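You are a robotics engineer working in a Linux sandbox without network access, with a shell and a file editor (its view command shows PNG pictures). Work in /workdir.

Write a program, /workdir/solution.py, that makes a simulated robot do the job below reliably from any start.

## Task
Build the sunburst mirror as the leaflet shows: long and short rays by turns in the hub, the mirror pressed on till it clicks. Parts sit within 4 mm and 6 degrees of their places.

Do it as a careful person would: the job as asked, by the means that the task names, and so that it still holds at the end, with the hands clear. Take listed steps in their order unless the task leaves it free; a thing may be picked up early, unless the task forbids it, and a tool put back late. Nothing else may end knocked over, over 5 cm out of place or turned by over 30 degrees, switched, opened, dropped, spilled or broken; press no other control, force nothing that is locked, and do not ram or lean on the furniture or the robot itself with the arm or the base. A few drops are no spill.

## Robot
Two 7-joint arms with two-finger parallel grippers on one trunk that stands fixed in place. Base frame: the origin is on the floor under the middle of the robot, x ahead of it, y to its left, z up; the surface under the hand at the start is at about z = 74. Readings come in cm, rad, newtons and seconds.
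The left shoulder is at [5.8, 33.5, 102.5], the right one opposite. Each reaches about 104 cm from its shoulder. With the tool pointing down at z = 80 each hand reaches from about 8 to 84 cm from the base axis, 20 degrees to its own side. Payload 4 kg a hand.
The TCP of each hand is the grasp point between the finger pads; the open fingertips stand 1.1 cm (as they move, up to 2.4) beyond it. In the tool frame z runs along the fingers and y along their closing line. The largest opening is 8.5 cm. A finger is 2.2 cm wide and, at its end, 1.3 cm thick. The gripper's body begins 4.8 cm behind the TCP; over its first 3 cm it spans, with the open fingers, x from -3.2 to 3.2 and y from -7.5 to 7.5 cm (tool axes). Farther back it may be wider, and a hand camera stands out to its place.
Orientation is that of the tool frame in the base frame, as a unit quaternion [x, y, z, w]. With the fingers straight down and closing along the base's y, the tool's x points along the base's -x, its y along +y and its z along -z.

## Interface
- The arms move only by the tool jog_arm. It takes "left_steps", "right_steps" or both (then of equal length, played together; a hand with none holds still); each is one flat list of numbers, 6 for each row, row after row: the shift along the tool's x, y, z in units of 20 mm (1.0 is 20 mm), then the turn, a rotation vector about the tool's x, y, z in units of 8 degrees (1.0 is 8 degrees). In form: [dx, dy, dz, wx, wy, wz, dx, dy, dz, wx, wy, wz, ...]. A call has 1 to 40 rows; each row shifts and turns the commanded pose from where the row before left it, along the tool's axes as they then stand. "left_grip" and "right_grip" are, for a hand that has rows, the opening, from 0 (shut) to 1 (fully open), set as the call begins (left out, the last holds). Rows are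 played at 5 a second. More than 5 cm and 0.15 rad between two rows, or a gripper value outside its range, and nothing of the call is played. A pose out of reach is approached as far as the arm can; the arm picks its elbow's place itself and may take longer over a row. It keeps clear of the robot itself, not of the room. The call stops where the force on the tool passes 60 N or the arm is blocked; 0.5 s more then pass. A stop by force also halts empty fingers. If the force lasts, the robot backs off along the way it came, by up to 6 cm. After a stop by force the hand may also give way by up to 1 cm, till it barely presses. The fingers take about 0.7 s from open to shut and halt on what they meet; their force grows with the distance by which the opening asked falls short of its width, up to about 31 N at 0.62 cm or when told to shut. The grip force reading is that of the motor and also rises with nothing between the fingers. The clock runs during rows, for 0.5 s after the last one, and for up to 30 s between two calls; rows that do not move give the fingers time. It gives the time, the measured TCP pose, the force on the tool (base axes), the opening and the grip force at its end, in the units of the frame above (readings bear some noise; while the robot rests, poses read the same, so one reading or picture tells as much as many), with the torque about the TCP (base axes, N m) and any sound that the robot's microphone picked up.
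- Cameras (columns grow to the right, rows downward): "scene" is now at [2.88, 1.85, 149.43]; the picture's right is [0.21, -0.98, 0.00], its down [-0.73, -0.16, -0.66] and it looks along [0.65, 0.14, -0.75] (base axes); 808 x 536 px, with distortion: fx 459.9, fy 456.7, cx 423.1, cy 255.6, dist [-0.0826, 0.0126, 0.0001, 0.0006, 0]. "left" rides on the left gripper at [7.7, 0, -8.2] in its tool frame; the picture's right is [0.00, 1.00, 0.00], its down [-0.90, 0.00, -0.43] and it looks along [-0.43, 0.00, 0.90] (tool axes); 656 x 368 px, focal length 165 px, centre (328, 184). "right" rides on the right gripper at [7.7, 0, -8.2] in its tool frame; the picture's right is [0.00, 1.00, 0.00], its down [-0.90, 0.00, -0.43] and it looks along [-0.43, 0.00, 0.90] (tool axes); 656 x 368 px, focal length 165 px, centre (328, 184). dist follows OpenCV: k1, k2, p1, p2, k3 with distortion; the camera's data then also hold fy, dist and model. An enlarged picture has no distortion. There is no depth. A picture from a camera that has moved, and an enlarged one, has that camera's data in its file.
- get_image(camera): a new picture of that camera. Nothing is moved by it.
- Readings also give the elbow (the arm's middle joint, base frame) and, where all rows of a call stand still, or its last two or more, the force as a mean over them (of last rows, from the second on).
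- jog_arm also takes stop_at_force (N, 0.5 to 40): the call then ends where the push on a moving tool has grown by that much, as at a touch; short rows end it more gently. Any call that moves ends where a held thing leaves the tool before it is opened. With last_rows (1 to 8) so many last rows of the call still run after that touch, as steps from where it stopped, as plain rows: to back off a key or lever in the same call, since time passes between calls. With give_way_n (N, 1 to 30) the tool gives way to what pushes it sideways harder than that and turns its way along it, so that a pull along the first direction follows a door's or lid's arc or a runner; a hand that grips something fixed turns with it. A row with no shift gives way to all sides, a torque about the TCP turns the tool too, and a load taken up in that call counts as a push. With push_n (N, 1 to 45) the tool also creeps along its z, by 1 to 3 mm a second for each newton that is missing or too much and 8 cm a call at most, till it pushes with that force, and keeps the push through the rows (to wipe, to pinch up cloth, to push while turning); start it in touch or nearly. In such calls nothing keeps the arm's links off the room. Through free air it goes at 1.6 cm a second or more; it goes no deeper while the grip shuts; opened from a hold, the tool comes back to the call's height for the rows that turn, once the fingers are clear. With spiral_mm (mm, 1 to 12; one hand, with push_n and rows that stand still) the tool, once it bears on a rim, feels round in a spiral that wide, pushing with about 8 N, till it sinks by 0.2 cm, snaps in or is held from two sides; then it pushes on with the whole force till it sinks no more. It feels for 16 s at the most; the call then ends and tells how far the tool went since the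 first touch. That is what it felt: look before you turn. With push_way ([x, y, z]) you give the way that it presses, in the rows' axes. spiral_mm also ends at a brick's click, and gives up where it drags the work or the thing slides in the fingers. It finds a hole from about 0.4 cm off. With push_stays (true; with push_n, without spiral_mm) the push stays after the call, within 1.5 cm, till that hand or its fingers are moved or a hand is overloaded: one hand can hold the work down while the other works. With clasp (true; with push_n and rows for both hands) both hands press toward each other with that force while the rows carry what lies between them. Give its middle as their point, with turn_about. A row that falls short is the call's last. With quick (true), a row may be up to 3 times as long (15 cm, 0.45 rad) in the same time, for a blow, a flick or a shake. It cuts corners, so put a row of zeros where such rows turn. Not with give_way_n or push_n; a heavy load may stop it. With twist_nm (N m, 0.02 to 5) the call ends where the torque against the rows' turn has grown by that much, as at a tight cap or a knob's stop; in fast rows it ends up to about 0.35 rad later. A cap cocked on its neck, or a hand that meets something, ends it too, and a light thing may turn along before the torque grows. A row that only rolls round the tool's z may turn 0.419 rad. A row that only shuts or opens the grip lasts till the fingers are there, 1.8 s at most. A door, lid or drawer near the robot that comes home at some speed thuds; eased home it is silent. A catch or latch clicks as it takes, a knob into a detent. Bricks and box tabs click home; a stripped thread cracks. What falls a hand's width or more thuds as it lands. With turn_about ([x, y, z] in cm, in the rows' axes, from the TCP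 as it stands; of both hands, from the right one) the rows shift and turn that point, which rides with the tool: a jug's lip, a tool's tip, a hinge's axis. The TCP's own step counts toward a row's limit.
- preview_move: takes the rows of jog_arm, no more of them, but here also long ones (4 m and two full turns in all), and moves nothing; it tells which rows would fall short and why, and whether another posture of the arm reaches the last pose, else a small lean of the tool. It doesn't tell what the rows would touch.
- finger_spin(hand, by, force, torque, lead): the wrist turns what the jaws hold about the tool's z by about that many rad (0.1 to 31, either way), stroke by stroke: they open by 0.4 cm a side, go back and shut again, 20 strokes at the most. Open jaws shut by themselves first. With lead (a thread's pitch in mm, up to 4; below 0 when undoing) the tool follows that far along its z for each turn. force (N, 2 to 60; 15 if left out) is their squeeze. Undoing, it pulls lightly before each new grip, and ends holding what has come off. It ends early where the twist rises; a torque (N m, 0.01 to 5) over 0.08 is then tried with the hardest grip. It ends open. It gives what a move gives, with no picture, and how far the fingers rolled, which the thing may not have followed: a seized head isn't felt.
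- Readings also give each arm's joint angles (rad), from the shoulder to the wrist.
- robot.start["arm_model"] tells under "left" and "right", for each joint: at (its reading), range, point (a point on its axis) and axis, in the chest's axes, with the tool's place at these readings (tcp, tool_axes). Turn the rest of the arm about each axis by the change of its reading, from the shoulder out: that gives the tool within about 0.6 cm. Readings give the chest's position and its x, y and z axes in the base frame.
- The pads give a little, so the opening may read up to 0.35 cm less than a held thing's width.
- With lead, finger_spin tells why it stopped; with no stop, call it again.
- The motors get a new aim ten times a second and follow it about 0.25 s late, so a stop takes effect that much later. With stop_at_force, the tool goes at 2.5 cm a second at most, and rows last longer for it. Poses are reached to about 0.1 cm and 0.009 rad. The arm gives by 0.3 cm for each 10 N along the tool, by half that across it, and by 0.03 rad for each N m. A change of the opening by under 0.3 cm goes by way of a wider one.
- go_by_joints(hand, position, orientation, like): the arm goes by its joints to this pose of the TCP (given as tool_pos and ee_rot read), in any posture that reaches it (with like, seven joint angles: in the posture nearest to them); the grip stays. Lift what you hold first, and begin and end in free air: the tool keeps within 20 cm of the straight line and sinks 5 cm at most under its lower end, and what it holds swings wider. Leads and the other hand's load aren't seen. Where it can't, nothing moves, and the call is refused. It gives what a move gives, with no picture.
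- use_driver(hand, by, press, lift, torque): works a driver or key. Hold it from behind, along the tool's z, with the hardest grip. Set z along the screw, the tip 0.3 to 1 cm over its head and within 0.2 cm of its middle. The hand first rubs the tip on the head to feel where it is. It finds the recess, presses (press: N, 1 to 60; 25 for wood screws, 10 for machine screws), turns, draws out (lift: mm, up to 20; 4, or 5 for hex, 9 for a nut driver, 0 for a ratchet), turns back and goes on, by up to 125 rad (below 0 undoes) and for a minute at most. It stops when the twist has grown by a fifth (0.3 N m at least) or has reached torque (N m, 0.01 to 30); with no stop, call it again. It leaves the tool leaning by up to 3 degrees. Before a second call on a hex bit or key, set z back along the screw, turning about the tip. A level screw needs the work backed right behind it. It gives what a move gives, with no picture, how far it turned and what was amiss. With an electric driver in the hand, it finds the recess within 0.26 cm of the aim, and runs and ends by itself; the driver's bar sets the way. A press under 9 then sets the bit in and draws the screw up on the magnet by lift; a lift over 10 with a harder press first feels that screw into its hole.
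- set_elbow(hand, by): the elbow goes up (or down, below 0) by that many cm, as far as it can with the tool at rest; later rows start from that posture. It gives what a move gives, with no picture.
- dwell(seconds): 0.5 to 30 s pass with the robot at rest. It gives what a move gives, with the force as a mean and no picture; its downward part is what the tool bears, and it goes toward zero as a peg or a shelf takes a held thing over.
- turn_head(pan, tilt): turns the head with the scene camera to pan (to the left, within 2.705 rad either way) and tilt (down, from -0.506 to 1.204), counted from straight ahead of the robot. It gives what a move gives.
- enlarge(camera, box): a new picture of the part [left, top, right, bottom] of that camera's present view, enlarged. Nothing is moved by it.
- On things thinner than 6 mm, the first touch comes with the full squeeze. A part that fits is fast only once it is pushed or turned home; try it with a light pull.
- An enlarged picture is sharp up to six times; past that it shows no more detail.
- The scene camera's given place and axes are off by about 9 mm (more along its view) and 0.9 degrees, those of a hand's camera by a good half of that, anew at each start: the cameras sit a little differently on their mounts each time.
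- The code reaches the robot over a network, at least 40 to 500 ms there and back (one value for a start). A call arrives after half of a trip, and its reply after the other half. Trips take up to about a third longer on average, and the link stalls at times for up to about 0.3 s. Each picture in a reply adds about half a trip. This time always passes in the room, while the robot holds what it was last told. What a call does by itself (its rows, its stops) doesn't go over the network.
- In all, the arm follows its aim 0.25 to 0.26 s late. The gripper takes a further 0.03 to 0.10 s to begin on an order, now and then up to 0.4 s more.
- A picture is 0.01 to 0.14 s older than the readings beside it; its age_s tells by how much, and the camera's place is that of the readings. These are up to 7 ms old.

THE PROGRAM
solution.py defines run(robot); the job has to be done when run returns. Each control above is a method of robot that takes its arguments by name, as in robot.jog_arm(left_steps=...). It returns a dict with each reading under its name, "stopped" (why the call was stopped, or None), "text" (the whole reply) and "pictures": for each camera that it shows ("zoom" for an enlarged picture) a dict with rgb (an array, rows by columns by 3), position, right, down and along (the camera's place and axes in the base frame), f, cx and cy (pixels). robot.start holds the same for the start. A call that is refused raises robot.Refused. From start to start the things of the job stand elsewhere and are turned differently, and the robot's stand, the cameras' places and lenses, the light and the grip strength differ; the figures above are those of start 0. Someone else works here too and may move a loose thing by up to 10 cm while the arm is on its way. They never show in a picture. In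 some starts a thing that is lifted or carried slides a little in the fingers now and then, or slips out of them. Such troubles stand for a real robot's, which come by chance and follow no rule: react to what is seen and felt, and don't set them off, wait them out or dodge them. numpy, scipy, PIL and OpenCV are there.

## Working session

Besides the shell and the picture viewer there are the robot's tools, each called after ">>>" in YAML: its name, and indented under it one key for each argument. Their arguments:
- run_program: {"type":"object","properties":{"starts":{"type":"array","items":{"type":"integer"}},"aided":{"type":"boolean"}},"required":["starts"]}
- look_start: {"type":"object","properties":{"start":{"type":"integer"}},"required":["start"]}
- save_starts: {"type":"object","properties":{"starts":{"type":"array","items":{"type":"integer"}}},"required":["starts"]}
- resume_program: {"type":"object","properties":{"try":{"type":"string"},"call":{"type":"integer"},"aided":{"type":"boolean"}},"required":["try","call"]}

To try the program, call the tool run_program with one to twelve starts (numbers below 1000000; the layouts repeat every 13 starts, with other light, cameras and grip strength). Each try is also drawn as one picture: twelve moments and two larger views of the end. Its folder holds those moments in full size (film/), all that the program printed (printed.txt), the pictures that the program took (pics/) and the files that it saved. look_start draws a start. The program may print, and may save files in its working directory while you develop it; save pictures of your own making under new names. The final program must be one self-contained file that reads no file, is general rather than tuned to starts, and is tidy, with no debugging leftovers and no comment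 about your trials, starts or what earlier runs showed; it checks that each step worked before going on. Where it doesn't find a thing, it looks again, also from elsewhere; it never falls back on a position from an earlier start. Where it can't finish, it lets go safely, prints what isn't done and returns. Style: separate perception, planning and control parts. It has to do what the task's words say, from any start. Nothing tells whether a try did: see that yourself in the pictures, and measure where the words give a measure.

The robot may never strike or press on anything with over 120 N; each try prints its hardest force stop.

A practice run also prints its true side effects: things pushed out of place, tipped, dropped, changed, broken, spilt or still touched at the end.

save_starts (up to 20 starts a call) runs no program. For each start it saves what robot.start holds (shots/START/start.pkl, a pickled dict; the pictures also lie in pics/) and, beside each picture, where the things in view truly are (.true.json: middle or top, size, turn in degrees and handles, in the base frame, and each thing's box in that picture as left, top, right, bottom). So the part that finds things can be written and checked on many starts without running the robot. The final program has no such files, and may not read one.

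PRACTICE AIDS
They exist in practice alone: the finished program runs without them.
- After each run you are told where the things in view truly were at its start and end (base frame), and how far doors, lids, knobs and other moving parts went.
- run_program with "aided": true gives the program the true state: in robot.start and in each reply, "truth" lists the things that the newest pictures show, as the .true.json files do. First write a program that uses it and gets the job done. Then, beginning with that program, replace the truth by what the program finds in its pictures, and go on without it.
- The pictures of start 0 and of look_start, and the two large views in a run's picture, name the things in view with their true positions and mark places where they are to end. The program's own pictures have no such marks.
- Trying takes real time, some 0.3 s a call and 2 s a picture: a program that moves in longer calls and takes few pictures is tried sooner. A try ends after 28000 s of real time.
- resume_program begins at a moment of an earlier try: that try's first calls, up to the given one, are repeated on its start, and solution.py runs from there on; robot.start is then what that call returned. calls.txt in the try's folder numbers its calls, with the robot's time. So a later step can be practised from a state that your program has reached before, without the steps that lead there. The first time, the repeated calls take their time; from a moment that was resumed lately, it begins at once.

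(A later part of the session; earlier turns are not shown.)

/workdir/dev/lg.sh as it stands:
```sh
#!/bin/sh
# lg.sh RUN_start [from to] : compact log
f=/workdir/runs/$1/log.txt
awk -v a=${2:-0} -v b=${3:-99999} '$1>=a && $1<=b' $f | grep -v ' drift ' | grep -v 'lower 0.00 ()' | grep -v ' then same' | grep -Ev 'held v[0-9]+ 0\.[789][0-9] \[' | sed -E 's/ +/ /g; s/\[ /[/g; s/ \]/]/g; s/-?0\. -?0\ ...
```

```bash
cd /workdir; cat src/a_model.py src/e_job.py
```

```text
"""Builds the sunburst mirror: four long rays, four short rays, then the mirror.

The file has five parts: geometry and part models, perception, planning, control and the
job itself.  Lengths are in cm, angles in rad and poses are 4 x 4 matrices in the base frame.
"""
import itertools
from collections import Counter
from contextlib import suppress
from dataclasses import dataclass

import cv2
import numpy as np
from scipy.optimize import least_squares
from scipy.spatial.transform import Rotation

# ======================================================================================
# Geometry and part models
# ======================================================================================

DEG = np.pi / 180
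UP = np.array([0.0, 0.0, 1.0])
NOWHERE = np.empty((0, 4))     # an empty footprint

TABLE_Z = 74.0
BOARD_Z = 74.8
BOARD_HALF = np.array([15.0, 34.0])

SLOT_ANGLE = 45 * DEG
SEAT_RADIUS = 1.9       # from the hub's axis to the tail end of a seated ray
HUB_TOP = 1.5           # top of the hub's blocks, on which the mirror comes to rest
PEG_TOP = 2.2
TALLEST = 2.3           # nothing that lies on the board is higher


def make_pose(position=(0, 0, 0), turn=(0, 0, 0)):
    """Pose from a position and a rotation vector."""
    pose = np.eye(4)
    pose[:3, :3] = Rotation.from_rotvec(turn).as_matrix()
    pose[:3, 3] = position
    return pose


def level_pose(x, y, z, yaw):
    return make_pose((x, y, z), (0, 0, yaw))


def shifted(pose, offset):
    return make_pose(offset) @ pose


def inverse(pose):
    return np.linalg.inv(pose)


def transform(pose, points):
    return np.asarray(points, float) @ pose[:3, :3].T + pose[:3, 3]


def turn_of(pose):
    return Rotation.from_matrix(pose[:3, :3]).as_rotvec()


def yaw_of(pose):
    return np.arctan2(pose[1, 0], pose[0, 0])


def tilt_of(pose):
    return np.arccos(np.clip(pose[2, 2], -1, 1))


def wrap(angle, period=2 * np.pi):
    return (angle + period / 2) % period - period / 2


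def norm(vectors):
    return np.linalg.norm(vectors, axis=-1)


def circle(radius, corners, centre=(0, 0), phase=0.0):
    angles = phase + np.arange(corners) * 2 * np.pi / corners
    return np.asarray(centre) + radius * np.c_[np.cos(angles), np.sin(angles)]


def bar(x0, x1, half_width):
    return np.array([[x0, -half_width], [x1, -half_width], [x1, half_width], [x0, half_width]])


def at_height(polygon, z):
    return np.c_[polygon, np.full(len(polygon), z)]


def prism(polygon, bottom, top, chamfer):
    """Corners of an upright convex prism with a chamfered top; the polygon runs anticlockwise."""
    edges = np.roll(polygon, -1, 0) - polygon
    after = np.c_[edges[:, 1], -edges[:, 0]] / norm(edges)[:, None]
    before = np.roll(after, 1, 0)
    inner = polygon - chamfer * (after + before) / (1 + (after * before).sum(1))[:, None]
    return np.vstack([at_height(polygon, bottom), at_height(polygon, top - chamfer),
                      at_height(inner, top)])


def stone(centre, z, radius=0.185, table=0.1, height=0.13, corners=10):
    return np.vstack([at_height(circle(radius, corners, centre), z),
                      at_height(circle(table, corners, centre), z + height)])


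@dataclass(frozen=True, eq=False)
class Shape:
    """A part as convex pieces; its underside is at z = 0."""
    name: str
    solids: list        # pieces that make up its silhouette
    marks: list         # pieces seen against the part itself
    stones: list        # small marks that show only in close views
    middle: np.ndarray
    discs: np.ndarray   # footprint, as rows of x, radius and height
    radius: float       # half of its greatest extent
    silver: bool = False


def hub_shape():
    half_block = np.array([[2.77, 0.46], [4.77, 0.46], [4.43, 1.835], [2.77, 1.147]])
    solids = [prism(circle(1.947, 8, phase=SLOT_ANGLE / 2), 0.38, HUB_TOP, 0.12)]
    stones = []
    for slot in range(8):
        turn = level_pose(0, 0, 0, slot * SLOT_ANGLE)
        for side in (1, -1):
            block = prism((half_block * [1, side])[::side], 0.38, HUB_TOP, 0.12)
            solids.append(transform(turn, block))
            stones += [transform(turn, stone((x, side * y), HUB_TOP, 0.175))
                       for x, y in ((3.468, 0.962), (4.147, 1.147))]
    peg = prism(circle(0.46, 16), HUB_TOP, PEG_TOP, 0.15)
    return Shape("hub", solids, [peg], stones, np.array([0, 0, 1.0]),
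                 np.array([[0, 4.8, 1.65], [0, 0.5, PEG_TOP]]), 4.8)


def ray_shape(name, length, head_radius, stone_rows, silver):
    """A ray runs along x: foot, neck, body and the round head with its gem."""
    head = length - head_radius
    solids = [prism(bar(-0.02, 0.82, 0.66), 0.4, 1.4, 0.05),
              prism(bar(0.7, 3.1, 0.42), 0.4, 1.4, 0.05),
              prism(bar(3.0, head, 0.7), 0, 1.4, 0.12),
              prism(circle(head_radius + 0.01, 28, (head, 0)), 0, 1.5, 0.15)]
    gem = stone((head, 0), 1.5, 0.745 * head_radius, 0.455 * head_radius, 0.44, 8)
    stones = [stone((3.4 + 0.52 * row, y), 1.4) for row in range(stone_rows) for y in (-0.275, 0.275)]
    discs = [[x, 0.75, 1.55] for x in np.arange(0.5, head - 1, 0.7)] + [[head, head_radius, 2.0]]
    tops = [at_height(bar(0.01, 0.79, 0.63), 1.4), at_height(bar(3.08, head - head_radius, 0.62), 1.4)]
    return Shape(name, solids, [gem], stones + ([] if silver else tops),
                 np.array([length / 2, 0, 0.7]), np.array(discs), length / 2, silver)


def mirror_shape():
    glass = at_height(circle(2.6, 40), 1.6)
    frame = prism(circle(2.9, 40), 0, 1.6, 0.15)
    return Shape("mirror", [frame], [glass], [],
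                 np.array([0, 0, 0.8]), np.array([[0, 2.95, 1.6]]), 2.9)


HUB = hub_shape()
LONG = ray_shape("long ray", 11.4, 1.3, 11, silver=False)
SHORT = ray_shape("short ray", 8.0, 1.1, 5, silver=True)
MIRROR = mirror_shape()
RAYS = (LONG, SHORT)
KIT = {HUB: 1, LONG: 4, SHORT: 4, MIRROR: 1}


@dataclass(eq=False)
class Part:
    shape: Shape
    pose: np.ndarray
    score: float = 0.0      # share of the model's outline that the pictures bear out
    seated: bool = False    # whether it was felt to go into its place

    @property
    def middle(self):
        return transform(self.pose, self.shape.middle)

    @property
    def head(self):
        """Middle of a ray's head; for a round part, its middle."""
        return transform(self.pose, [self.shape.discs[-1, 0], 0, self.shape.middle[2]])

    @property
    def ends(self):
        return transform(self.pose, self.shape.middle + np.outer((-1, 1), (self.shape.radius, 0, 0)))

    def pieces(self):
        return [transform(self.pose, piece) for piece in self.shape.solids + self.shape.marks]

    def footprint(self):
        """Rows of x, y, top and radius of upright cylinders that cover the part."""
        x, radius, height = self.shape.discs.T
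        centres = transform(self.pose, np.c_[x, 0 * x, height / 2])
        return np.c_[centres[:, :2], centres[:, 2] + height / 2, radius]


def footprints(parts):
    return np.vstack([NOWHERE] + [part.footprint() for part in parts])


def spacing(discs, others):
    """Least horizontal gap between each footprint in `discs` and the footprint `others`."""
    gaps = norm(discs[..., None, :2] - others[:, :2]) - discs[..., None, 3] - others[:, 3]
    return gaps.min((-1, -2), initial=99)


# ======================================================================================
# The job
# ======================================================================================

TABLE_MIDDLE = np.array([70.0, 8.0, TABLE_Z])
MAX_STEPS = 45
SCENE_SLACK = 0.7       # the scene camera overrules a hand's measurement only beyond this
HOVER = 1.45            # over its place, where a part just clears the hub
HOME = {LONG: 0.55, SHORT: 0.55, MIRROR: 0.42}      # a part that stops higher has met a rim
NUDGES = [(0, 0), (0, 0), (0.08, 0), (-0.08, 0), (0, 0.08), (0, -0.08), (0.16, 0), (-0.16, 0)]


def around(point, radius):
    return at_height(circle(radius, 12, point[:2]), point[2])


def close_up(part):
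    """Points that frame a part, with room for it to have slid."""
    return np.vstack([around(end, 1.0) for end in part.ends] + part.pieces())


def tiles(area, columns, rows=1, overlap=7.0):
    """Overlapping pieces of an area, each large enough to hold any part that is near it."""
    low, high = np.asarray(area)
    size = (high - low) / [rows, columns]
    return [(np.maximum(low + size * cell - overlap, low), np.minimum(low + size * (cell + 1) + overlap, high))
            for cell in np.array(list(np.ndindex(rows, columns)))]


class Job:
    """Looks, moves one part, checks it and looks again, till the mirror is on."""

    def __init__(self, robot):
        self.link = Link(robot)
        self.head = Head(self.link)
        self.arms = {side: Arm(self.link, side) for side in SIDES}
        self.bench = Bench(level_pose(*TABLE_MIDDLE[:2], BOARD_Z, 0))
        self.uncalibrated = list(SIDES)
        self.landmarks = []     # parts as the hands saw them, till the scene camera is set by them
        self.aligned = False

    def build(self):
        for _ in range(MAX_STEPS):
            try:
                self.park()
                if not self.step():
                    return
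            except Setback as setback:
                print(f"Setback: {setback}.")
                self.recover()

    def step(self):
        """Does the next thing that is to be done; returns whether there was one."""
        bench = self.bench
        if not self.aligned:
            self.get_bearings()
        self.survey()
        transfer = next_transfer(bench) if bench.hub and not self.link.clicked else None
        if transfer:
            self.perform(transfer)
        return transfer is not None

    # ----- Looking -----

    def review(self, views, held=None, slack=0.0, area=None):
        review(self.bench.parts, views, area or self.bench.area, self.bench.ground, held, slack)
        self.bench.recount()

    def find_board(self):
        for aside in (0, 30, -30):
            middle = TABLE_MIDDLE + [0, aside, 0]
            self.head.face(middle)
            area = (middle[:2] - [28, 60], middle[:2] + [28, 60])
            board = find_board(self.head.look(area), area)
            if board is not None:
                self.bench.board = board
                return
        raise Setback("the board is not in sight")

    def get_bearings(self):
        """Finds the board and sets all three cameras right."""
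        bench = self.bench
        self.find_board()
        for side in list(self.uncalibrated):
            bench.parts.clear()
            self.review([self.head.look(tile) for tile in tiles(bench.area, 2)])
            self.calibrate(self.arms[side])
            self.uncalibrated.remove(side)
            self.park()
        bench.parts.clear()
        views = [self.head.look(tile) for tile in tiles(bench.area, 2)]
        self.review(views)
        mount = calibrate_scene(views[0], bench.parts, [part for part in self.landmarks if tilt_of(part.pose) < 0.01])
        if mount is None:
            self.uncalibrated, self.landmarks = list(SIDES), []
            raise Setback("the cameras do not agree")
        self.head.camera.mount = mount
        self.find_board()
        bench.parts.clear()
        self.aligned = True

    def calibrate(self, arm):
        """Finds how a hand's camera sits, from views all round one part."""
        bench = self.bench
        target = calibration_target(bench, arm.side)
        if target is None:
            raise Setback("no part is in sight")
        shape, middle = target.shape, target.middle
        bench.misses[arm.side, shape] += 1

        def sight(pose, radius, within):
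            arm.travel(pose, bench.skyline() + 3)
            view = arm.look(around(middle, radius))
            parts = find_parts(view, (middle[:2] - 20, middle[:2] + 20), [shape])
            part = min(parts, key=lambda part: norm(part.middle - middle), default=None)
            if part is None or norm(part.middle - middle) > within:
                raise Setback(f"the {shape.name} is not where it was seen")
            return view, part

        arm.grip(FULL_OPENING)
        overview, target = sight(overview_pose(arm.side, middle), 19, 15)
        middle = overview.along_sight(target.middle, middle[2])
        close = [sight(pose, shape.radius + 3, 4) for pose in calibration_poses(arm.side, middle)]
        target = calibrate_hand(*zip(*close, (overview, target)))
        if target.score < 0.7:
            raise Setback(f"the views of the {shape.name} do not agree")
        arm.camera.mount = overview.mount
        self.landmarks = [part for part in self.landmarks if norm(part.middle - target.middle) > 2] + [target]
        review(self.landmarks, [overview], (middle[:2] - 25, middle[:2] + 25), bench.ground, target, 0.5)

    def survey(self):
        """Checks all parts with the scene camera, and searches for those that are missing."""
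        bench = self.bench
        self.review([self.head.look(tile) for tile in tiles(bench.area, 2)], slack=SCENE_SLACK)
        if bench.missing:
            self.search()
        for shape, count in KIT.items():
            for surplus in sorted(bench.of_kind(shape), key=lambda part: -part.score)[count:]:
                bench.parts.remove(surplus)

    def search(self):
        """Looks closer and farther out with the scene camera, then with the hands from above."""
        bench = self.bench
        self.find_board()
        low, high = bench.area
        wide = (low - [0, 18], high + [8, 18])
        for tile in tiles(wide, 4, 2):
            if bench.missing:
                self.review([self.head.look(tile)], slack=SCENE_SLACK, area=wide)
        for side, sign in SIDES.items():
            arm = self.arms[side]
            for x, y in ((-9, 8), (-9, 28), (7, 28), (7, 8)):
                if bench.missing:
                    point = transform(bench.board, (x, sign * y, 0))
                    arm.travel(overview_pose(side, point), bench.skyline() + 3)
                    arm.grip(FULL_OPENING)
                    self.review([arm.look(around(point, 16))])
            arm.park(bench.skyline() + 3)

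    def inspect(self, arm):
        """Measures the hub and all that is on it from above."""
        bench = self.bench
        middle = bench.hub.middle
        arm.travel(overview_pose(arm.side, middle), bench.skyline() + 2)
        arm.grip(FULL_OPENING)
        self.review([arm.look(around(middle, 15))])

    def watch_load(self, arm):
        """Checks in a close view how the load lies in the hand."""
        part = arm.load
        part.pose = arm.aim @ inverse(arm.hold)
        view = arm.look(close_up(part))
        part.pose = view.tool @ inverse(arm.hold)
        seen = follow_held(part, view)
        if seen.score < POOR_SCORE:
            raise Setback(f"the {part.shape.name} has shifted in the fingers")
        part.pose, arm.hold = seen.pose, inverse(seen.pose) @ view.tool

    # ----- Handling -----

    def perform(self, transfer):
        bench, arm = self.bench, self.arms[transfer.side]
        try:
            transfer = self.approach(arm, transfer)
            self.take(arm, transfer)
            if transfer.part.shape is HUB:
                self.slide_hub(arm, transfer.goal)
            elif transfer.seat:
                self.seat(arm, transfer.goal)
            else:
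                self.lay_down(arm, transfer.goal)
        except Setback:
            bench.misses[arm.side, transfer.grasp] += 1
            raise

    def over(self, arm, pose):
        """The tool pose, raised till the hand and its load clear all parts."""
        return within_reach(arm.side, above(pose, arm.points, self.bench.skyline(arm.load) + 1))

    def go_over(self, arm, pose):
        arm.travel(self.over(arm, pose), self.bench.skyline(arm.load) + 1)

    def approach(self, arm, transfer):
        """Measures a part from two places; returns the transfer as planned anew."""
        bench, part = self.bench, transfer.part
        aside = min((make_pose((-3, y, -8)) for y in (-3, 3)),
                    key=lambda shift: (part.pose @ transfer.grasp.approach @ shift)[0, 3])
        vantage = within_reach(arm.side, part.pose @ transfer.grasp.approach @ aside)
        arm.travel(self.over(arm, vantage), bench.skyline() + 2)
        arm.grip(FULL_OPENING)
        first = arm.look(around(part.middle, part.shape.radius + 6))
        self.review([first])
        part = bench.nearest(part.shape, part.middle, 3)
        if part is None or bench.hub is None:
            raise Setback(f"the {transfer.part.shape.name} is not where it was seen")
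        transfer = self.replan(arm, part)
        self.go_over(arm, shifted(part.pose @ transfer.grasp.approach, UP * 4.5))
        second = arm.look(around(part.middle, part.shape.radius + 1.5))
        seen = locate(part, [second, first], bench.ground, bench.parts, 0.4)
        if seen.score < GOOD_SCORE:
            bench.parts.remove(part)
            raise Setback(f"the {part.shape.name} has moved")
        part.pose = seen.pose
        return self.replan(arm, part)

    def replan(self, arm, part):
        transfer = next_transfer(self.bench, [arm.side], part)
        if transfer is None:
            raise Setback(f"the plan for the {part.shape.name} does not stand a closer look")
        return transfer

    def take(self, arm, transfer):
        part, grasp = transfer.part, transfer.grasp
        goal = part.pose @ grasp.approach
        arm.grasp = grasp
        arm.grip(grasp.opening)
        self.go_over(arm, goal)
        if arm.lower(goal) > 0.35:
            raise Setback(f"the fingers met something beside the {part.shape.name}")
        arm.grip(0)
        if abs(arm.opening - grasp.width) > 0.35:
            raise Setback(f"the fingers did not close on the {part.shape.name}")
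        view = arm.look(close_up(part))
        squared = Part(part.shape, goal @ inverse(grasp.hold))
        undisturbed = np.allclose(squared.pose, part.pose) and tilt_of(part.pose) < 0.5 * DEG
        seen = fit(squared, [view], FLAT if undisturbed else SQUARED, 0.3, neighbours(part, self.bench.parts))
        part.pose, part.score = seen.pose, max(seen.score, 0.8)
        arm.load, arm.hold = part, inverse(seen.pose) @ view.tool
        self.link.clicked = False

    def carry(self, arm, goal, points):
        """Brings the load over a goal and brings the bench up to date with what lies there."""
        self.go_over(arm, goal @ level_hold(arm.hold))
        self.watch_load(arm)
        self.review([arm.look(points)], held=arm.load)

    def seat(self, arm, goal):
        """Lowers the load into its place on the hub; a mirror is pressed till it clicks."""
        bench, part = self.bench, arm.load
        self.carry(arm, goal, np.vstack([around(bench.hub.middle, 7), around(transform(goal, part.shape.middle), 7)]))
        if bench.hub is None:
            raise Setback("the hub is not where it was seen")
        if part.shape in RAYS:
            goal = min(open_places(bench, part.shape), key=lambda place: abs(wrap(yaw_of(place) - yaw_of(goal))))
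        else:
            goal = bench.place_for(Part(part.shape, goal))
        self.go_over(arm, self.seating_pose(arm, goal, (0, 0, HOVER)))
        for nudge in NUDGES:
            goal = self.line_up(arm, goal)
            arm.move(self.seating_pose(arm, goal, (*nudge, HOVER)))
            arm.lower(self.seating_pose(arm, goal, (*nudge, -0.1)), 3.0, 0.1)
            self.watch_load(arm)
            home = (part.ends - Part(part.shape, goal).ends)[:, 2].max() < HOME[part.shape]
            if self.press(arm) if home and part.shape is MIRROR else home:
                break
            arm.rise(0.5)
        else:
            raise Setback(f"the {part.shape.name} does not go in")
        part.pose = goal
        bench.note_seated(part)
        arm.let_go()
        self.inspect(arm)

    def seating_pose(self, arm, goal, offset):
        """The tool pose that holds the load at an offset from its place, if the hand can get there."""
        bench, part = self.bench, arm.load
        if bench.blockers(part.shape, goal, but=part):
            raise Setback(f"the place for the {part.shape.name} is no longer free")
        if not can_seat(bench, arm.side, part, arm.grasp, goal @ arm.hold):
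            raise Setback(f"the {part.shape.name} cannot be seated as it lies in the fingers")
        return goal @ make_pose(offset) @ arm.hold

    def line_up(self, arm, goal):
        """Holds the load just over its place, as measured; returns that place."""
        part = arm.load
        for _ in range(3):
            arm.move(self.seating_pose(arm, goal, (0, 0, HOVER)), stride=0.7)
            goal = self.measure_place(arm)
            if norm(part.ends - Part(part.shape, goal).ends - HOVER * UP).max() < 0.4:
                break
        return goal

    def measure_place(self, arm):
        """Measures the load and the hub from one spot; returns the place for the load."""
        bench, hub = self.bench, self.bench.hub
        self.watch_load(arm)
        seen = fit(hub, [arm.look(around(hub.middle, 5.3))], FLAT, 0.3, neighbours(hub, bench.parts))
        if seen.score < GOOD_SCORE:
            raise Setback("the hub has moved")
        bench.move(hub, seen.pose)
        return bench.place_for(arm.load)

    def press(self, arm):
        """Presses the mirror down, a little harder each time; returns whether it has clicked."""
        for force in (10, 18, 28):
            if not self.link.clicked:
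                arm.lower(shifted(arm.aim, -1.3 * UP), force, 0.1)
        return self.link.clicked

    def lay_down(self, arm, goal):
        """Lays the load on the board, after a look at whether the spot is free."""
        bench, part = self.bench, arm.load
        for _ in range(4):
            if goal is None:
                break
            self.carry(arm, goal, around(transform(goal, part.shape.middle), part.shape.radius + 4))
            others = footprints(other for other in bench.parts if other is not part)
            pose = above(shifted(goal @ level_hold(arm.hold), -3 * UP), arm.points, BOARD_Z)
            if spacing(Part(part.shape, goal).footprint(), others) > 2 and reachable(arm.side, pose):
                self.go_over(arm, pose)
                if arm.lower(shifted(pose, -0.15 * UP)) < 0.8:
                    part.pose = goal
                    return arm.let_go()
            goal = plan_put_down(bench, arm.side, part, arm.hold)
        raise Setback(f"there is no free spot for the {part.shape.name}")

    def slide_hub(self, arm, goal):
        """Slides the hub by its peg, with the rays that are in it."""
        bench, hub = self.bench, arm.load
        arm.move(shifted(goal @ arm.hold, 0.03 * UP), stride=0.5, stop_at_force=15)
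        bench.move(hub, goal)
        arm.let_go()
        self.inspect(arm)

    def park(self):
        for arm in self.arms.values():
            arm.park(self.bench.skyline() + 2)

    def recover(self):
        """Empties the hands gently and takes them off the work."""
        bench = self.bench
        for arm in self.arms.values():
            if norm(arm.aim[:3, 3] - park_pose(arm.side)[:3, 3]) < 3:
                continue
            part = arm.load
            if part and part.shape is not HUB and not self.link.clicked:
                with suppress(Setback):
                    self.lay_down(arm, plan_put_down(bench, arm.side, part, arm.hold))
            with suppress(Setback):
                if arm.load:
                    arm.lower(shifted(arm.aim, (TABLE_Z - arm.aim[2, 3]) * UP))
                    arm.let_go()
                elif arm.grasp and arm.aim[2, 3] < bench.skyline() + 3:
                    arm.let_go()

    def report(self):
        bench = self.bench
        seated = bench.seated()
        undone = [f"{KIT[shape] - sum(part.shape is shape for part in seated)} x {shape.name} not in place"
                  for shape in (LONG, SHORT, MIRROR) if sum(part.shape is shape for part in seated) < KIT[shape]]
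        undone += [f"{count} x {shape.name} not found" for shape, count in bench.missing.items()]
        if not self.link.clicked:
            undone.append("the mirror has not clicked")
        if undone:
            print("Not done: " + "; ".join(undone) + ".")
        else:
            distance, angle = np.max([bench.misfit(part) for part in seated], 0)
            print(f"Done: the mirror has clicked and all parts sit within {10 * distance:.1f} mm "
                  f"and {angle / DEG:.1f} degrees of their places.")


def run(robot):
    job = Job(robot)
    job.build()
    with suppress(Setback):
        job.park()
    job.report()
```

```bash
cd /workdir; cat dev/lib.py dev/rv.py dev/sv.py; cat runs/015_start12/printed.txt; W=200 dev/lg.sh 015_start12 | tail -70
```

```text
import sys,glob; sys.path.insert(0,'/workdir/dev')
from util import loadpic; from mont import mont
import pickle,json,time
from PIL import Image
for f in sorted(glob.glob('/workdir/src/[a-e]_*.py')): exec(compile(open(f).read(),f,'exec'))
np.set_printoptions(precision=2,suppress=True,linewidth=200)
NAMES={HUB:'sunburst hub',LONG:'long ray',SHORT:'short ray',MIRROR:'round mirror'}
def overlay(pic,view,parts,k=2):
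    im=cv2.resize(pic['rgb'],None,fx=k,fy=k,interpolation=cv2.INTER_CUBIC)
    for p in parts:
        for u,v in outline(p,view,view.blocked_heights())[1]: cv2.circle(im,(int(u*k),int(v*k)),0 if k<2 else 1,(0,255,0),-1)
    return im
def desc(p): return f"{p.shape.name} {p.middle} ypr {Rotation.from_matrix(p.pose[:3,:3]).as_euler('ZYX',degrees=True).round(1)} s={p.score:.2f}"
# helpers to replay the views of a run
import sys,pickle,glob,re
sys.path.insert(0,'/workdir/dev')
from lib import *
np.set_printoptions(precision=2,suppress=True,linewidth=200)
def load(run,start='*'):
    d=glob.glob(f'/workdir/runs/{run:03d}_start{start}')[0]
    raw=pickle.load(open(d+'/views.pkl','rb'))
    def get(n):
        r=raw[n]; pic=dict(r['pic']); pic['rgb']=cv2.imdecode(pic['rgb'],1)
        v=View(pic,r['mount']); v.tool=r['tool']; v.hidden=r['hidden']; v.rgb=pic['rgb']; v.n=n
        return v
    return get
def d(p): return f"{p.shape.name[:5]} {p.middle} {Rotation.from_matrix(p.pose[:3,:3]).as_euler('ZYX',degrees=True).round(1)} {p.score:.2f}"
def at(shape,x,y,yaw,z=BOARD_Z):
    return Part(shape,level_pose(x,y,z+shape.middle[2],yaw*DEG)@make_pose(-shape.middle))
def draw(v,parts,name,box=None,k=None):
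    img=v.rgb[:,:,::-1].copy()
    if box is None: box=(0,0,*v.size)
    x0,y0,x1,y1=[int(b) for b in box]; x0=max(x0,0);y0=max(y0,0)
    img=img[y0:y1,x0:x1]; k=k or max(1,min(4,int(1100/img.shape[1])))
    img=cv2.resize(img,None,fx=k,fy=k,interpolation=cv2.INTER_CUBIC)
    for p,c in zip(parts,[(0,255,0),(0,0,255),(255,0,255),(255,255,0)]*5):
        for q in outline(p,v,v.blocked_heights())[1]: cv2.circle(img,tuple(((q-[x0,y0])*k).round().astype(int).tolist()),1,c,-1)
    if name: cv2.imwrite(name,img)
    return img
def boxof(v,p,m=25):
    px=v.project(np.vstack(p.pieces())); return (*(px.min(0)-m),*(px.max(0)+m))
import sys; sys.path.insert(0,'/workdir/dev')
from rv import *
V=load(int(sys.argv[1]),sys.argv[2]); ims=[]
W=int(sys.argv[3])
for n in sys.argv[4:]:
    im=V(int(n)).rgb[:,:,::-1]; k=min(W/im.shape[1],W*0.75/im.shape[0]); im=cv2.resize(im,None,fx=k,fy=k,interpolation=cv2.INTER_AREA)
    im=np.pad(im,((0,int(W*.75)+1-im.shape[0]),(0,W+1-im.shape[1]),(0,0))).copy(); cv2.putText(im,'v'+n,(4,18),0,0.6,(0,255,255),2); ims.append(im)
c=max(1,1400//W)
c=min(c,len(ims))
while len(ims)%c: ims.append(ims[0]*0)
cv2.imwrite('/tmp/o.png',np.vstack([np.hstack(ims[i:i+c]) for i in range(0,len(ims),c)]))
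Setback: the long ray has moved.
Setback: the long ray slipped out of the left hand.
Not done: 1 x short ray not in place; 1 x mirror not in place; the mirror has not clicked.
 119.7 CAL hub [69.51 -0.44 75.8] [-0. ] 0.91 [0.42 0.06 -0.5] [-0.37 -0.88 0.25]
 130.9 SCENE 14 4 (array([-0.01, 0.31, -1.65]), array([-0.73, -0.16, -0.11]))
 143.3 review [18, 19] +long [99.41 -6.36 76.16] [-85. 15. 1.] 0.54; +short [76.59 -26.23 75.5] [111. ] 0.99; +short [61.1 -23.38 75.5] [-2. ] 0.96; +short [64.31 -15.61 75.5] [96. ] 0.97; +short [72.
 143.3 PLAN v20 left long [59.13 27.69 75.5] [79. ] 0.93 -> seat [61.96 -0.47 75.5] -180 cost 0.0 grasp [6.2 0. 2.67] roll 0.00
 179.2 took v22 1.41 long [59.08 27.57 75.5] [79. ] 0.83 off [-0. 0.01 -0.06]
 189.2 hover [-0. -0.04 1.43] hub [69.58 -0.5] 0.0
 196.1 lower 0.21 (3.0, 0.1) stop
 196.1 bottom [-0.02 0.01 0.16] [-0.16 -0.08 0.31]
 207.2 inspect v28 ['L 0.11 1 0.89']
 212.1 review [29, 30] +long [101.2 -6.8 74.7] [-105. ] 0.54; +short [99.07 -4.37 76.42] [83. 27. -1.] 0.70; +short [99.6 5.15 74.7] [-68. ] 0.56; +short [97.12 -6.36 76.47] [-160. -12. -1.] 0.50
 212.1 PLAN v31 left long [66.88 12.34 75.5] [5. ] 0.88 -> seat [69.59 7.11 75.5] 90 cost 0.4 grasp [6.2 0. 2.67] roll 0.00
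 231.2 SETBACK <run_path>.Setback: the long ray has moved
 239.2 review [33, 34] +long [61.12 5.92 75.5] [15. ] 0.88; +long [100.64 -7.19 75.01] [-112. -6. 1.] 0.56; +short [99.18 -4.39 76.35] [85. 25. -0.] 0.68; +short [99.55 5.19 74.7] [-67. ] 0.55; +short
 239.2 PLAN v35 left long [61.12 5.92 75.5] [15. ] 0.88 -> seat [69.61 7.1 75.5] 90 cost 0.3 grasp [6.5 -0. 2.85] roll 0.00
 274.3 took v37 1.4 long [61.16 5.79 75.5] [15. ] 0.83 off [-0.02 0.01 -0.17]
 277.9 ! jog_arm left ['stopped in row 11 (left hand): the held thing left the tool; the commanded pose is now the measured one'] [0.5, 0.1, 0.3]
 277.9 SETBACK <run_path>.Setback: the long ray slipped out of the left hand
 284.1 review [38, 39] -long [61.16 5.79 75.5] [15. ] 0.37; +long [63.23 6.91 75.5] [22. ] 0.82; +long [100.64 -7.19 75.01] [-112. -6. 1.] 0.56; +short [99.07 -4.36 76.42] [82. 27. -1.] 0.70; +short [
 284.1 PLAN v40 left long [63.23 6.91 75.5] [22. ] 0.82 -> seat [69.61 7.1 75.5] 90 cost 0.8 grasp [5. -0. 2.85] roll 0.00
 317.9 took v42 1.41 long [63.24 6.93 75.5] [22. ] 0.89 off [0.04 -0. -0.12]
 327.3 hover [0. -0.06 1.51] hub [69.61 -0.51] 0.0
 334.6 lower 0.00 (3.0, 0.1) 
 334.6 bottom [0.02 0.06 0.] [0.22 -0.02 0.16]
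 350.2 inspect v48 ['L 0.10 1 0.88', 'L 0.02 0 0.76']
 355.1 review [49, 50] +long [100.64 -7.19 75.01] [-112. -7. 1.] 0.57; +short [101.47 -4.07 74.7] [121. ] 0.55; +short [98.22 4.7 75.52] [-42. 12. -0.] 0.61; +short [98.51 -6.35 75.37] [-158. -11. -2.
 355.1 PLAN v51 left long [73.22 24.25 75.5] [92. ] 0.95 -> seat [77.19 -0.48 75.5] 0 cost 2.2 grasp [5.61 0. 2.91] roll 0.00
 384.0 took v53 1.43 long [73.08 24.33 75.5] [92. ] 0.80 off [-0. -0.01 -0.14]
 394.6 hover [0.01 0.06 1.41] hub [69.61 -0.52] -0.1
 402.0 lower 0.00 (3.0, 0.1) 
 402.0 bottom [0.03 0.03 -0.] [0.23 0.02 -0.1]
 417.0 inspect v59 ['L 0.05 0 0.80', 'L 0.11 1 0.90', 'L 0.03 0 0.75']
 421.9 review [60, 61] +long [100.64 -7.19 75.01] [-112. -6. 1.] 0.56; +short [99.19 -4.39 76.34] [85. 25. 0.] 0.68; +short [99.32 10.45 74.7] [-133. ] 0.50; +short [98.51 -6.56 75.38] [-163. -12. -1.
 421.9 PLAN v62 left long [80.15 27.39 75.5] [-89. ] 0.92 -> seat [69.6 -8.09 75.5] -90 cost 4.5 grasp [5.51 -0.27 3.13] roll 0.12
 449.9 took v64 1.44 long [80.14 27.25 75.59] [-89. -1. 5.] 0.90 off [-0.11 -0.08 0.22]
 461.9 hover [-0.11 0.04 1.48] hub [69.56 -0.54] 0.1
 470.6 lower 1.02 (3.0, 0.1) stop
 470.6 bottom [0.04 0.09 0.96] [0.17 -0.16 -0.08]
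 477.8 hover [-0.07 0.06 1.48] hub [69.59 -0.55] 0.1
 488.0 lower 0.16 (3.0, 0.1) stop
 488.0 bottom [-0.02 0.03 0.14] [-0.14 0.05 -0.04]
 504.8 inspect v73 ['L 0.10 0 0.88', 'L 0.11 0 0.90', 'L 0.03 0 0.93', 'L 0.03 0 0.76']
 509.8 review [74, 75] +long [100.64 -7.19 75.01] [-112. -6. 0.] 0.56; +short [99.08 -4.37 76.42] [83. 27. -1.] 0.71; +short [98.22 4.7 75.52] [-42. 12. -0.] 0.61; +short [97.05 -6.3 76.47] [-159. -12
 509.8 PLAN v76 right short [64.36 -15.61 75.5] [96. ] 0.97 -> seat [65.43 -4.67 75.5] -135 cost 0.0 grasp [4.55 0. 2.67] roll 0.00
 538.2 took v78 1.39 short [64.26 -15.54 75.5] [96. ] 0.80 off [0.02 -0.02 -0.06]
 552.1 hover [-0.03 0.01 1.44] hub [69.53 -0.42] 0.0
 557.2 lower 1.17 (3.0, 0.1) stop
 557.2 bottom [-0.04 -0.03 1.03] [-0.12 -0.07 0.33]
 560.9 hover [-0.01 -0.01 1.41] hub [69.51 -0.43] -0.0
 567.8 lower 0.33 (3.0, 0.1) stop
 567.8 bottom [-0.03 0. 0.18] [0.19 0.28 -0.17]
 578.5 inspect v87 ['S 0.03 1 0.93', 'L 0.11 0 0.87', 'L 0.08 1 0.93', 'L 0.11 1 0.73', 'L 0.10 1 0.91']
 583.6 review [88, 89] +long [100.71 -6.96 75.02] [-114. -7. 0.] 0.58; +short [101.21 -4.31 74.7] [115. ] 0.60; +short [99.37 10.44 74.7] [-134. ] 0.50; +short [98.72 5.01 75.3] [-80. -11. -2.] 0.56
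 583.6 PLAN v90 right short [61.06 -23.31 75.5] [-2. ] 0.96 -> seat [73.72 3.71 75.5] 45 cost 0.9 grasp [3.96 0. 2.91] roll 0.00
 615.2 took v92 1.39 short [61.03 -23.39 75.5] [-2. ] 0.83 off [-0.06 0.01 -0.07]
 632.1 hover [0.03 0.01 1.51] hub [69.46 -0.5] -0.0
 641.6 lower 0.00 (3.0, 0.1) 
 641.6 bottom [-0.05 -0.04 0.01] [-0.1 -0.01 -0.07]
 656.6 inspect v98 ['S 0.05 0 0.90', 'S 0.01 0 0.92', 'L 0.13 1 0.81', 'L 0.09 1 0.92', 'L 0.13 1 0.74', 'L 0.14 1 0.94']
 664.2 ! go_by_joints right [] [0.1, 0.6, 0.6]
 664.2 review [99, 100] +long [100.63 -7.19 75.01] [-112. -7. 1.] 0.57; +short [100.31 -4.18 75.47] [115. 3. 2.] 0.61; +short [99.34 10.47 74.7] [-134. ] 0.50; +short [99.55 5.12 74.7] [-66. ] 0.53; +
 664.2 PLAN v101 right short [76.59 -26.23 75.5] [111. ] 0.98 -> seat [65.38 3.8 75.5] 134 cost 1.6 grasp [4.85 -0. 2.85] roll 0.00
 691.6 took v103 1.38 short [76.52 -26.17 75.5] [112. ] 0.80 off [0.09 -0.03 -0.04]
 695.5 held v104 0.67 [0.01 0.01 0.] [0. -0. -0.24]
 703.0 hover [0.03 0. 1.55] hub [69.5 -0.45] 0.0
 714.0 lower 0.00 (3.0, 0.1) 
 714.0 held v108 0.68 [0. ] [-0. -0. -0.05]
 714.0 bottom [-0.02 -0.03 -0.] [0.07 0.01 0.01]
 729.5 inspect v109 ['S 0.07 0 0.92', 'S 0.06 0 0.90', 'S 0.04 0 0.92', 'L 0.14 1 0.88', 'L 0.09 1 0.92', 'L 0.10 1 0.74', 'L 0.12 1 0.92']
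 734.7 review [110, 111] +short [101.35 -4.25 74.7] [118. ] 0.58; +short [99.6 5.15 74.7] [-68. ] 0.57; +short [99.06 -6.43 74.92] [-159. -12. -2.] 0.51
 734.7 END cpu 174 views 112
```

```bash
cd /workdir; python3 dev/sv.py 15 12 700 110 111; W=900 dev/lg.sh 015_start12 0 150; W=900 dev/lg.sh 015_start12 730 750; cat src/c_planning.py | sed -n 1,260p
```

```text
 8.0 ! go_by_joints right [] [-0.2, 0.7, 0.8]
 16.1 ! go_by_joints right [] [-0.6, 0.4, 0.3]
 64.7 CAL hub [69.58 -0.49 75.8] [0. ] 0.92 [-0.5 -0.4 0.32] [-0.57 0.23 -0.63]
 64.7 review [3] +long [66.88 12.37 75.5] [5. ] 0.81; +short [64.37 -15.63 75.5] [96. ] 0.96; +short [72.91 -13.86 75.5] [-99. ] 0.89
 119.7 CAL hub [69.51 -0.44 75.8] [-0. ] 0.91 [0.42 0.06 -0.5] [-0.37 -0.88 0.25]
 130.9 SCENE 14 4 (array([-0.01, 0.31, -1.65]), array([-0.73, -0.16, -0.11]))
 143.3 review [18, 19] +long [99.41 -6.36 76.16] [-85. 15. 1.] 0.54; +short [76.59 -26.23 75.5] [111. ] 0.99; +short [61.1 -23.38 75.5] [-2. ] 0.96; +short [64.31 -15.61 75.5] [96. ] 0.97; +short [72.9 -13.86 75.5] [-99. ] 0.98; +short [99.1 -4.38 76.44] [81. 27. -2.] 0.70; +short [98.22 4.71 75.51] [-42. 12. -0.] 0.61; +short [99.34 10.44 74.7] [-132. ] 0.54; +short [99.63 -6.93 74.7] [-167. ] 0.22; +mirro [65.05 -34.12 75.6] [-1. ] 0.84; +hub [69.56 -0.45 75.8] [0. ] 0.90; +long [73.2 24.41 75.5] [92. ] 0.95; +long [59.13 27.69 75.5] [79. ] 0.93; +long [80.2 27.57 75.5] [-88. ] 0.92; +long [66.88 12.35 75.5] [5. ] 0.88
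 143.3 PLAN v20 left long [59.13 27.69 75.5] [79. ] 0.93 -> seat [61.96 -0.47 75.5] -180 cost 0.0 grasp [6.2 0. 2.67] roll 0.00
 734.7 review [110, 111] +short [101.35 -4.25 74.7] [118. ] 0.58; +short [99.6 5.15 74.7] [-68. ] 0.57; +short [99.06 -6.43 74.92] [-159. -12. -2.] 0.51
 734.7 END cpu 174 views 112


# ======================================================================================
# Planning
# ======================================================================================

SIDES = {"left": 1, "right": -1}
SHOULDERS = {side: np.array([5.8, 33.5 * sign, 102.5]) for side, sign in SIDES.items()}
UPPER_ARM, FOREARM, HAND_LENGTH = 42.1, 31.4, 30.95
MAX_STRETCH = 72.4      # from the shoulder to the wrist
MAX_BEND = 1.97         # of the wrist
FULL_OPENING = 8.5
FINGERS_DOWN = np.diag([1.0, -1.0, -1.0, 1.0])
NO_WAY = 100.0          # cost of a slot that cannot be filled


def ramp(value, start, end):
    return np.maximum((value - start) / (end - start), 0)


def tool_pose(position, yaw, pitch=0.0, roll=0.0):
    """Fingers down and the camera towards `yaw`; a positive pitch points the fingers that way."""
    return (make_pose(position, (0, 0, yaw)) @ make_pose(turn=(roll, 0, 0)) @ FINGERS_DOWN
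            @ make_pose(turn=(0, pitch, 0)))


def bearing(side, point):
    x, y = point[:2] - SHOULDERS[side][:2]
    return np.arctan2(y, x)


def wrist_of(poses):
    return poses[..., :3, 3] - HAND_LENGTH * poses[..., :3, 2]


def posture(side, poses):
    """Stretch of the arm, bend of the wrist and spin of the hand, with the elbow up."""
    line = wrist_of(poses) - SHOULDERS[side]
    stretch = norm(line)
    span = np.minimum(stretch, UPPER_ARM + FOREARM - 0.01)[..., None]
    ahead = line / stretch[..., None]
    rise = UP - ahead * ahead[..., 2:]
    cosine = (span ** 2 + FOREARM ** 2 - UPPER_ARM ** 2) / (2 * span * FOREARM)
    forearm = ahead * cosine - rise / norm(rise)[..., None] * np.sqrt(1 - cosine ** 2)
    x, y, z = np.moveaxis(np.einsum("...ji,...j->...i", poses[..., :3, :3], forearm), -1, 0)
    return stretch, np.arccos(np.clip(z, -1, 1)), np.arctan2(y, x)


def elbow_up_joints(side, pose):
    """Joint angles of the usual posture for an upright tool."""
    stretch, bend, spin = posture(side, pose)
    elbow = np.arccos((stretch ** 2 - UPPER_ARM ** 2 - FOREARM ** 2) / (2 * UPPER_ARM * FOREARM))
    sign = -SIDES[side]
    return np.array([sign * bearing(side, wrist_of(pose)), np.pi - bend - elbow, 0, elbow, 0, bend,
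                     sign * spin])


def strain(side, poses):
    """Cost of the arm's posture at each tool pose; infinite where it is out of reach."""
    stretch, bend, spin = posture(side, poses)
    cost = 2 * ramp(stretch, 67, MAX_STRETCH) ** 2 + 1.5 * ramp(np.abs(spin), 2.7, np.pi)
    return np.where((stretch < MAX_STRETCH) & (bend < MAX_BEND), cost, np.inf)


def reachable(side, pose):
    """Whether the arm gets there, using up the margin that plans leave."""
    stretch, bend, _ = posture(side, pose)
    return stretch < MAX_STRETCH + 0.45 and bend < MAX_BEND + 0.04


def within_reach(side, pose):
    """The pose, leaned about the TCP as far as the arm needs it."""
    pose = pose.copy()
    for _ in range(50):
        if reachable(side, pose):
            break
        outward = bearing(side, wrist_of(pose))
        lean = make_pose(turn=DEG * np.array([np.sin(outward), -np.cos(outward), 0]))
        pose[:3, :3] = lean[:3, :3] @ pose[:3, :3]
    return pose


def park_pose(side):
    """Out of the scene camera's view of the table and out of the other arm's way."""
    position = np.array([33, 55 * SIDES[side], 92])
    return tool_pose(position, bearing(side, position))


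def overview_pose(side, point):
    """High over a point, so that the hand's camera sees all round it past the fingers."""
    return within_reach(side, tool_pose(point, bearing(side, point), 12 * DEG) @ make_pose((-10, 0, -19)))


def calibration_poses(side, point):
    """Turns and shifts of the hand that together show every error of its camera's mount."""
    return [within_reach(side, tool_pose(point, bearing(side, point) + spin * DEG, pitch * DEG)
                         @ make_pose((-5, aside, -8)))
            for spin, pitch, aside in ((-100, 15, 0), (0, -5, 8), (0, -5, -8), (100, 15, 0))]


def fingertip(opening):
    """How far the fingertips stand beyond the TCP."""
    return np.sqrt(32.5 - (opening / 2 - 0.6) ** 2) - 3.28


def hand_points(opening, width):
    """Points on the hand, in the tool frame, as it shuts from `opening` to `width`."""
    fingers = [(x, sign * (gap / 2 + y), fingertip(gap) - back)
               for gap in (opening, width) for sign in (1, -1) for x in (-1.1, 0, 1.1)
               for y, back in ((0, 0), (1.3, 0), (0, 1.2), (1.5, 1.2), (1.9, 2.6))]
    knuckles = [(x, sign * (opening / 2 + 3.5), -2) for x in (-1.7, 1.7) for sign in (1, -1)]
    body = [(x, y, -4.8) for x in (-3.2, 3.2) for y in (-7, -3.5, 0, 3.5, 7)]
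    camera = [(9.5, y, -8) for y in (-4.5, 0, 4.5)]
    return np.array(fingers + knuckles + body + camera)


def hand_pieces(opening):
    """The hand as convex pieces in the tool frame: what blocks a camera's view."""
    gap, tip = opening / 2, fingertip(opening)
    slices = ([(1.15, gap - 0.03, gap + 1.4, tip + 0.1), (1.15, gap - 0.03, gap + 2.2, tip - 3.8)],
              [(1.6, gap + 0.1, gap + 3.3, tip - 3.6), (2.0, 0.6, 5.5, -5.0)],
              [(2.0, 0, 4.5, -4.4), (3.7, 0, 4.5, -6.5)])
    return [np.array([(side * x, sign * y, z) for x, inner, outer, z in piece
                      for side in (1, -1) for y in (inner, outer)])
            for piece in slices for sign in (1, -1)]


def above(pose, points, floor):
    """The pose, raised till the points that ride with it are all above `floor`."""
    return shifted(pose, UP * max(floor - transform(pose, points)[:, 2].min(), 0))


def path(side, spin, start, goal, floor, points):
    """Waypoints from start to goal that keep these points of the hand and its load above `floor`.

    The hand turns the way that its last joint allows, and only well in front of the leaflet.
    """
    def lean_and_yaw(pose):
        axis = np.cross(-UP, pose[:3, 2])
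        lean = axis / np.sinc(np.arccos(np.clip(-pose[2, 2], -1, 1)) / np.pi)
        return lean, yaw_of(make_pose(turn=-lean) @ pose)

    (first_lean, first_yaw), (last_lean, last_yaw) = lean_and_yaw(start), lean_and_yaw(goal)
    spin += wrap(posture(side, start)[2] - spin)
    last_spin = spin + wrap(posture(side, goal)[2] - spin)
    if abs(last_spin) > np.pi + 0.03 and abs(last_spin - spin) > 0.2:
        last_spin = wrap(last_spin)
    turn = last_spin - spin + bearing(side, wrist_of(goal)) - bearing(side, wrist_of(start))
    turn += wrap(last_yaw - first_yaw - turn)
    first, last = start[:3, 3].copy(), goal[:3, 3].copy()
    if abs(turn) > 0.5:
        first[0], last[0] = min(first[0], 75), min(last[0], 75)
    count = int(max(norm(last - first) / 4, (abs(turn) + norm(last_lean - first_lean)) / 0.13)) + 1
    between = [make_pose(first + share * (last - first), first_lean + share * (last_lean - first_lean))
               @ tool_pose((0, 0, 0), first_yaw + share * turn) for share in np.linspace(0, 1, count + 1)]
    return [within_reach(side, above(within_reach(side, pose), points, floor))
            for pose in [start] + between + [goal]] + [goal]


@dataclass(frozen=True, eq=False)
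class Grasp:
    """A way to take a part; both poses are those of the tool in the part's frame."""
    approach: np.ndarray    # as the fingers close
    hold: np.ndarray        # once the pads have squared the part
    width: float
    opening: float
    cost: float
    seats: bool             # whether the part can be put in its place from this hold
    plain: bool             # whether it is one for a part that lies free and flat


def make_grasp(point, yaw, pitch, roll, gap, width, opening, cost, seats, plain):
    """The fingers pass through `point` and end `gap` above the part's underside."""
    height = gap + 1.1 * abs(np.sin(pitch)) + (width / 2 + 1.3) * abs(np.sin(roll))
    square = tool_pose(point, yaw, pitch)
    tips = np.asarray(point) + square[:3, 2] * (height - point[2]) / square[2, 2]
    back = make_pose((0, 0, -fingertip(width)))
    cost += 1.5 * (pitch / (30 * DEG)) ** 2 + 2.5 * abs(roll) / (10 * DEG)
    return Grasp(tool_pose(tips, yaw, pitch, roll) @ back, tool_pose(tips, yaw, pitch) @ back,
                 width, opening, cost, seats, plain)


PITCHES = np.array([-30, -22, -12, 0, 12, 22, 32, 40]) * DEG


def ray_grasps(places):
    """Grasps across a ray; it is seated with the camera over its tail."""
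    grasps = []
    for (x, width, cost), yaw, pitch, roll, gap in itertools.product(
            places, (np.pi, 0), PITCHES, np.array([0, -7, 7, -14, 14]) * DEG, (0.25, 0.6, 0.95)):
        if gap + 1.1 * abs(np.sin(pitch)) + 2.7 * abs(np.sin(roll)) < 1.3:
            grasps.append(make_grasp((x, 0, 1.45), yaw, pitch, roll, gap, width, 2.9,
                                     cost + 4 * (gap - 0.25), yaw == np.pi and width > 1,
                                     roll == 0 and gap == 0.25))
    return grasps


def round_grasps(z, gaps, width, opening, most_pitch):
    return [make_grasp((0, 0, z), yaw, pitch, 0, gap, width, opening, 3 * (gap - gaps[0]), True,
                       gap == gaps[0])
            for yaw in np.arange(0, 360, 20) * DEG for pitch in PITCHES for gap in gaps
            if abs(pitch) < most_pitch]


GRASPS = {LONG: ray_grasps([(6.2, 1.4, 0), (4.7, 1.4, 0.5), (7.4, 1.4, 0.8), (1.95, 0.8, 3)]),
          SHORT: ray_grasps([(4.55, 1.4, 0), (1.95, 0.8, 3)]),
          MIRROR: round_grasps(0.9, (0.35, 0.9), 5.8, 7.6, 35 * DEG),
          HUB: round_grasps(2.0, (1.65,), 0.9, 2.6, 25 * DEG)}


@dataclass
class Transfer:
    """Take a part with one hand and put it down at a goal."""
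    side: str
    part: Part
    grasp: Grasp
    goal: np.ndarray
    cost: float
    seat: bool = False


class Bench:
    """What is known of the board and the parts, and what follows from it."""

    def __init__(self, board):
        self.board = board
        self.parts = []
        self.placed = Counter()     # how many of each kind have been seated
        self.misses = Counter()     # how often each way of doing something has gone wrong

    @property
    def area(self):
        """The stretch of table that the parts are looked for on."""
        return self.board[:2, 3] - [21.5, 46], self.board[:2, 3] + [33, 46]

    def nearest(self, shape, point, within):
        parts = [part for part in self.of_kind(shape) if norm(part.middle - point) < within]
        return min(parts, key=lambda part: norm(part.middle - point), default=None)

    def of_kind(self, shape):
        return [part for part in self.parts if part.shape is shape]

    @property
    def missing(self):
        return {shape: count - len(self.of_kind(shape)) for shape, count in KIT.items()
                if len(self.of_kind(shape)) < count}

    @property
    def hub(self):
        return next(iter(self.of_kind(HUB)), None)

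    def on_board(self, points):
        """How far inside the board's edge the points lie."""
        return (BOARD_HALF - np.abs(transform(inverse(self.board), points)[..., :2])).min(-1)

    def ground(self, points):
        return np.where(self.on_board(points) > -0.25, BOARD_Z, TABLE_Z)

    def skyline(self, but=None):
        return footprints(part for part in self.parts if part is not but)[:, 2].max(initial=BOARD_Z + TALLEST)
```

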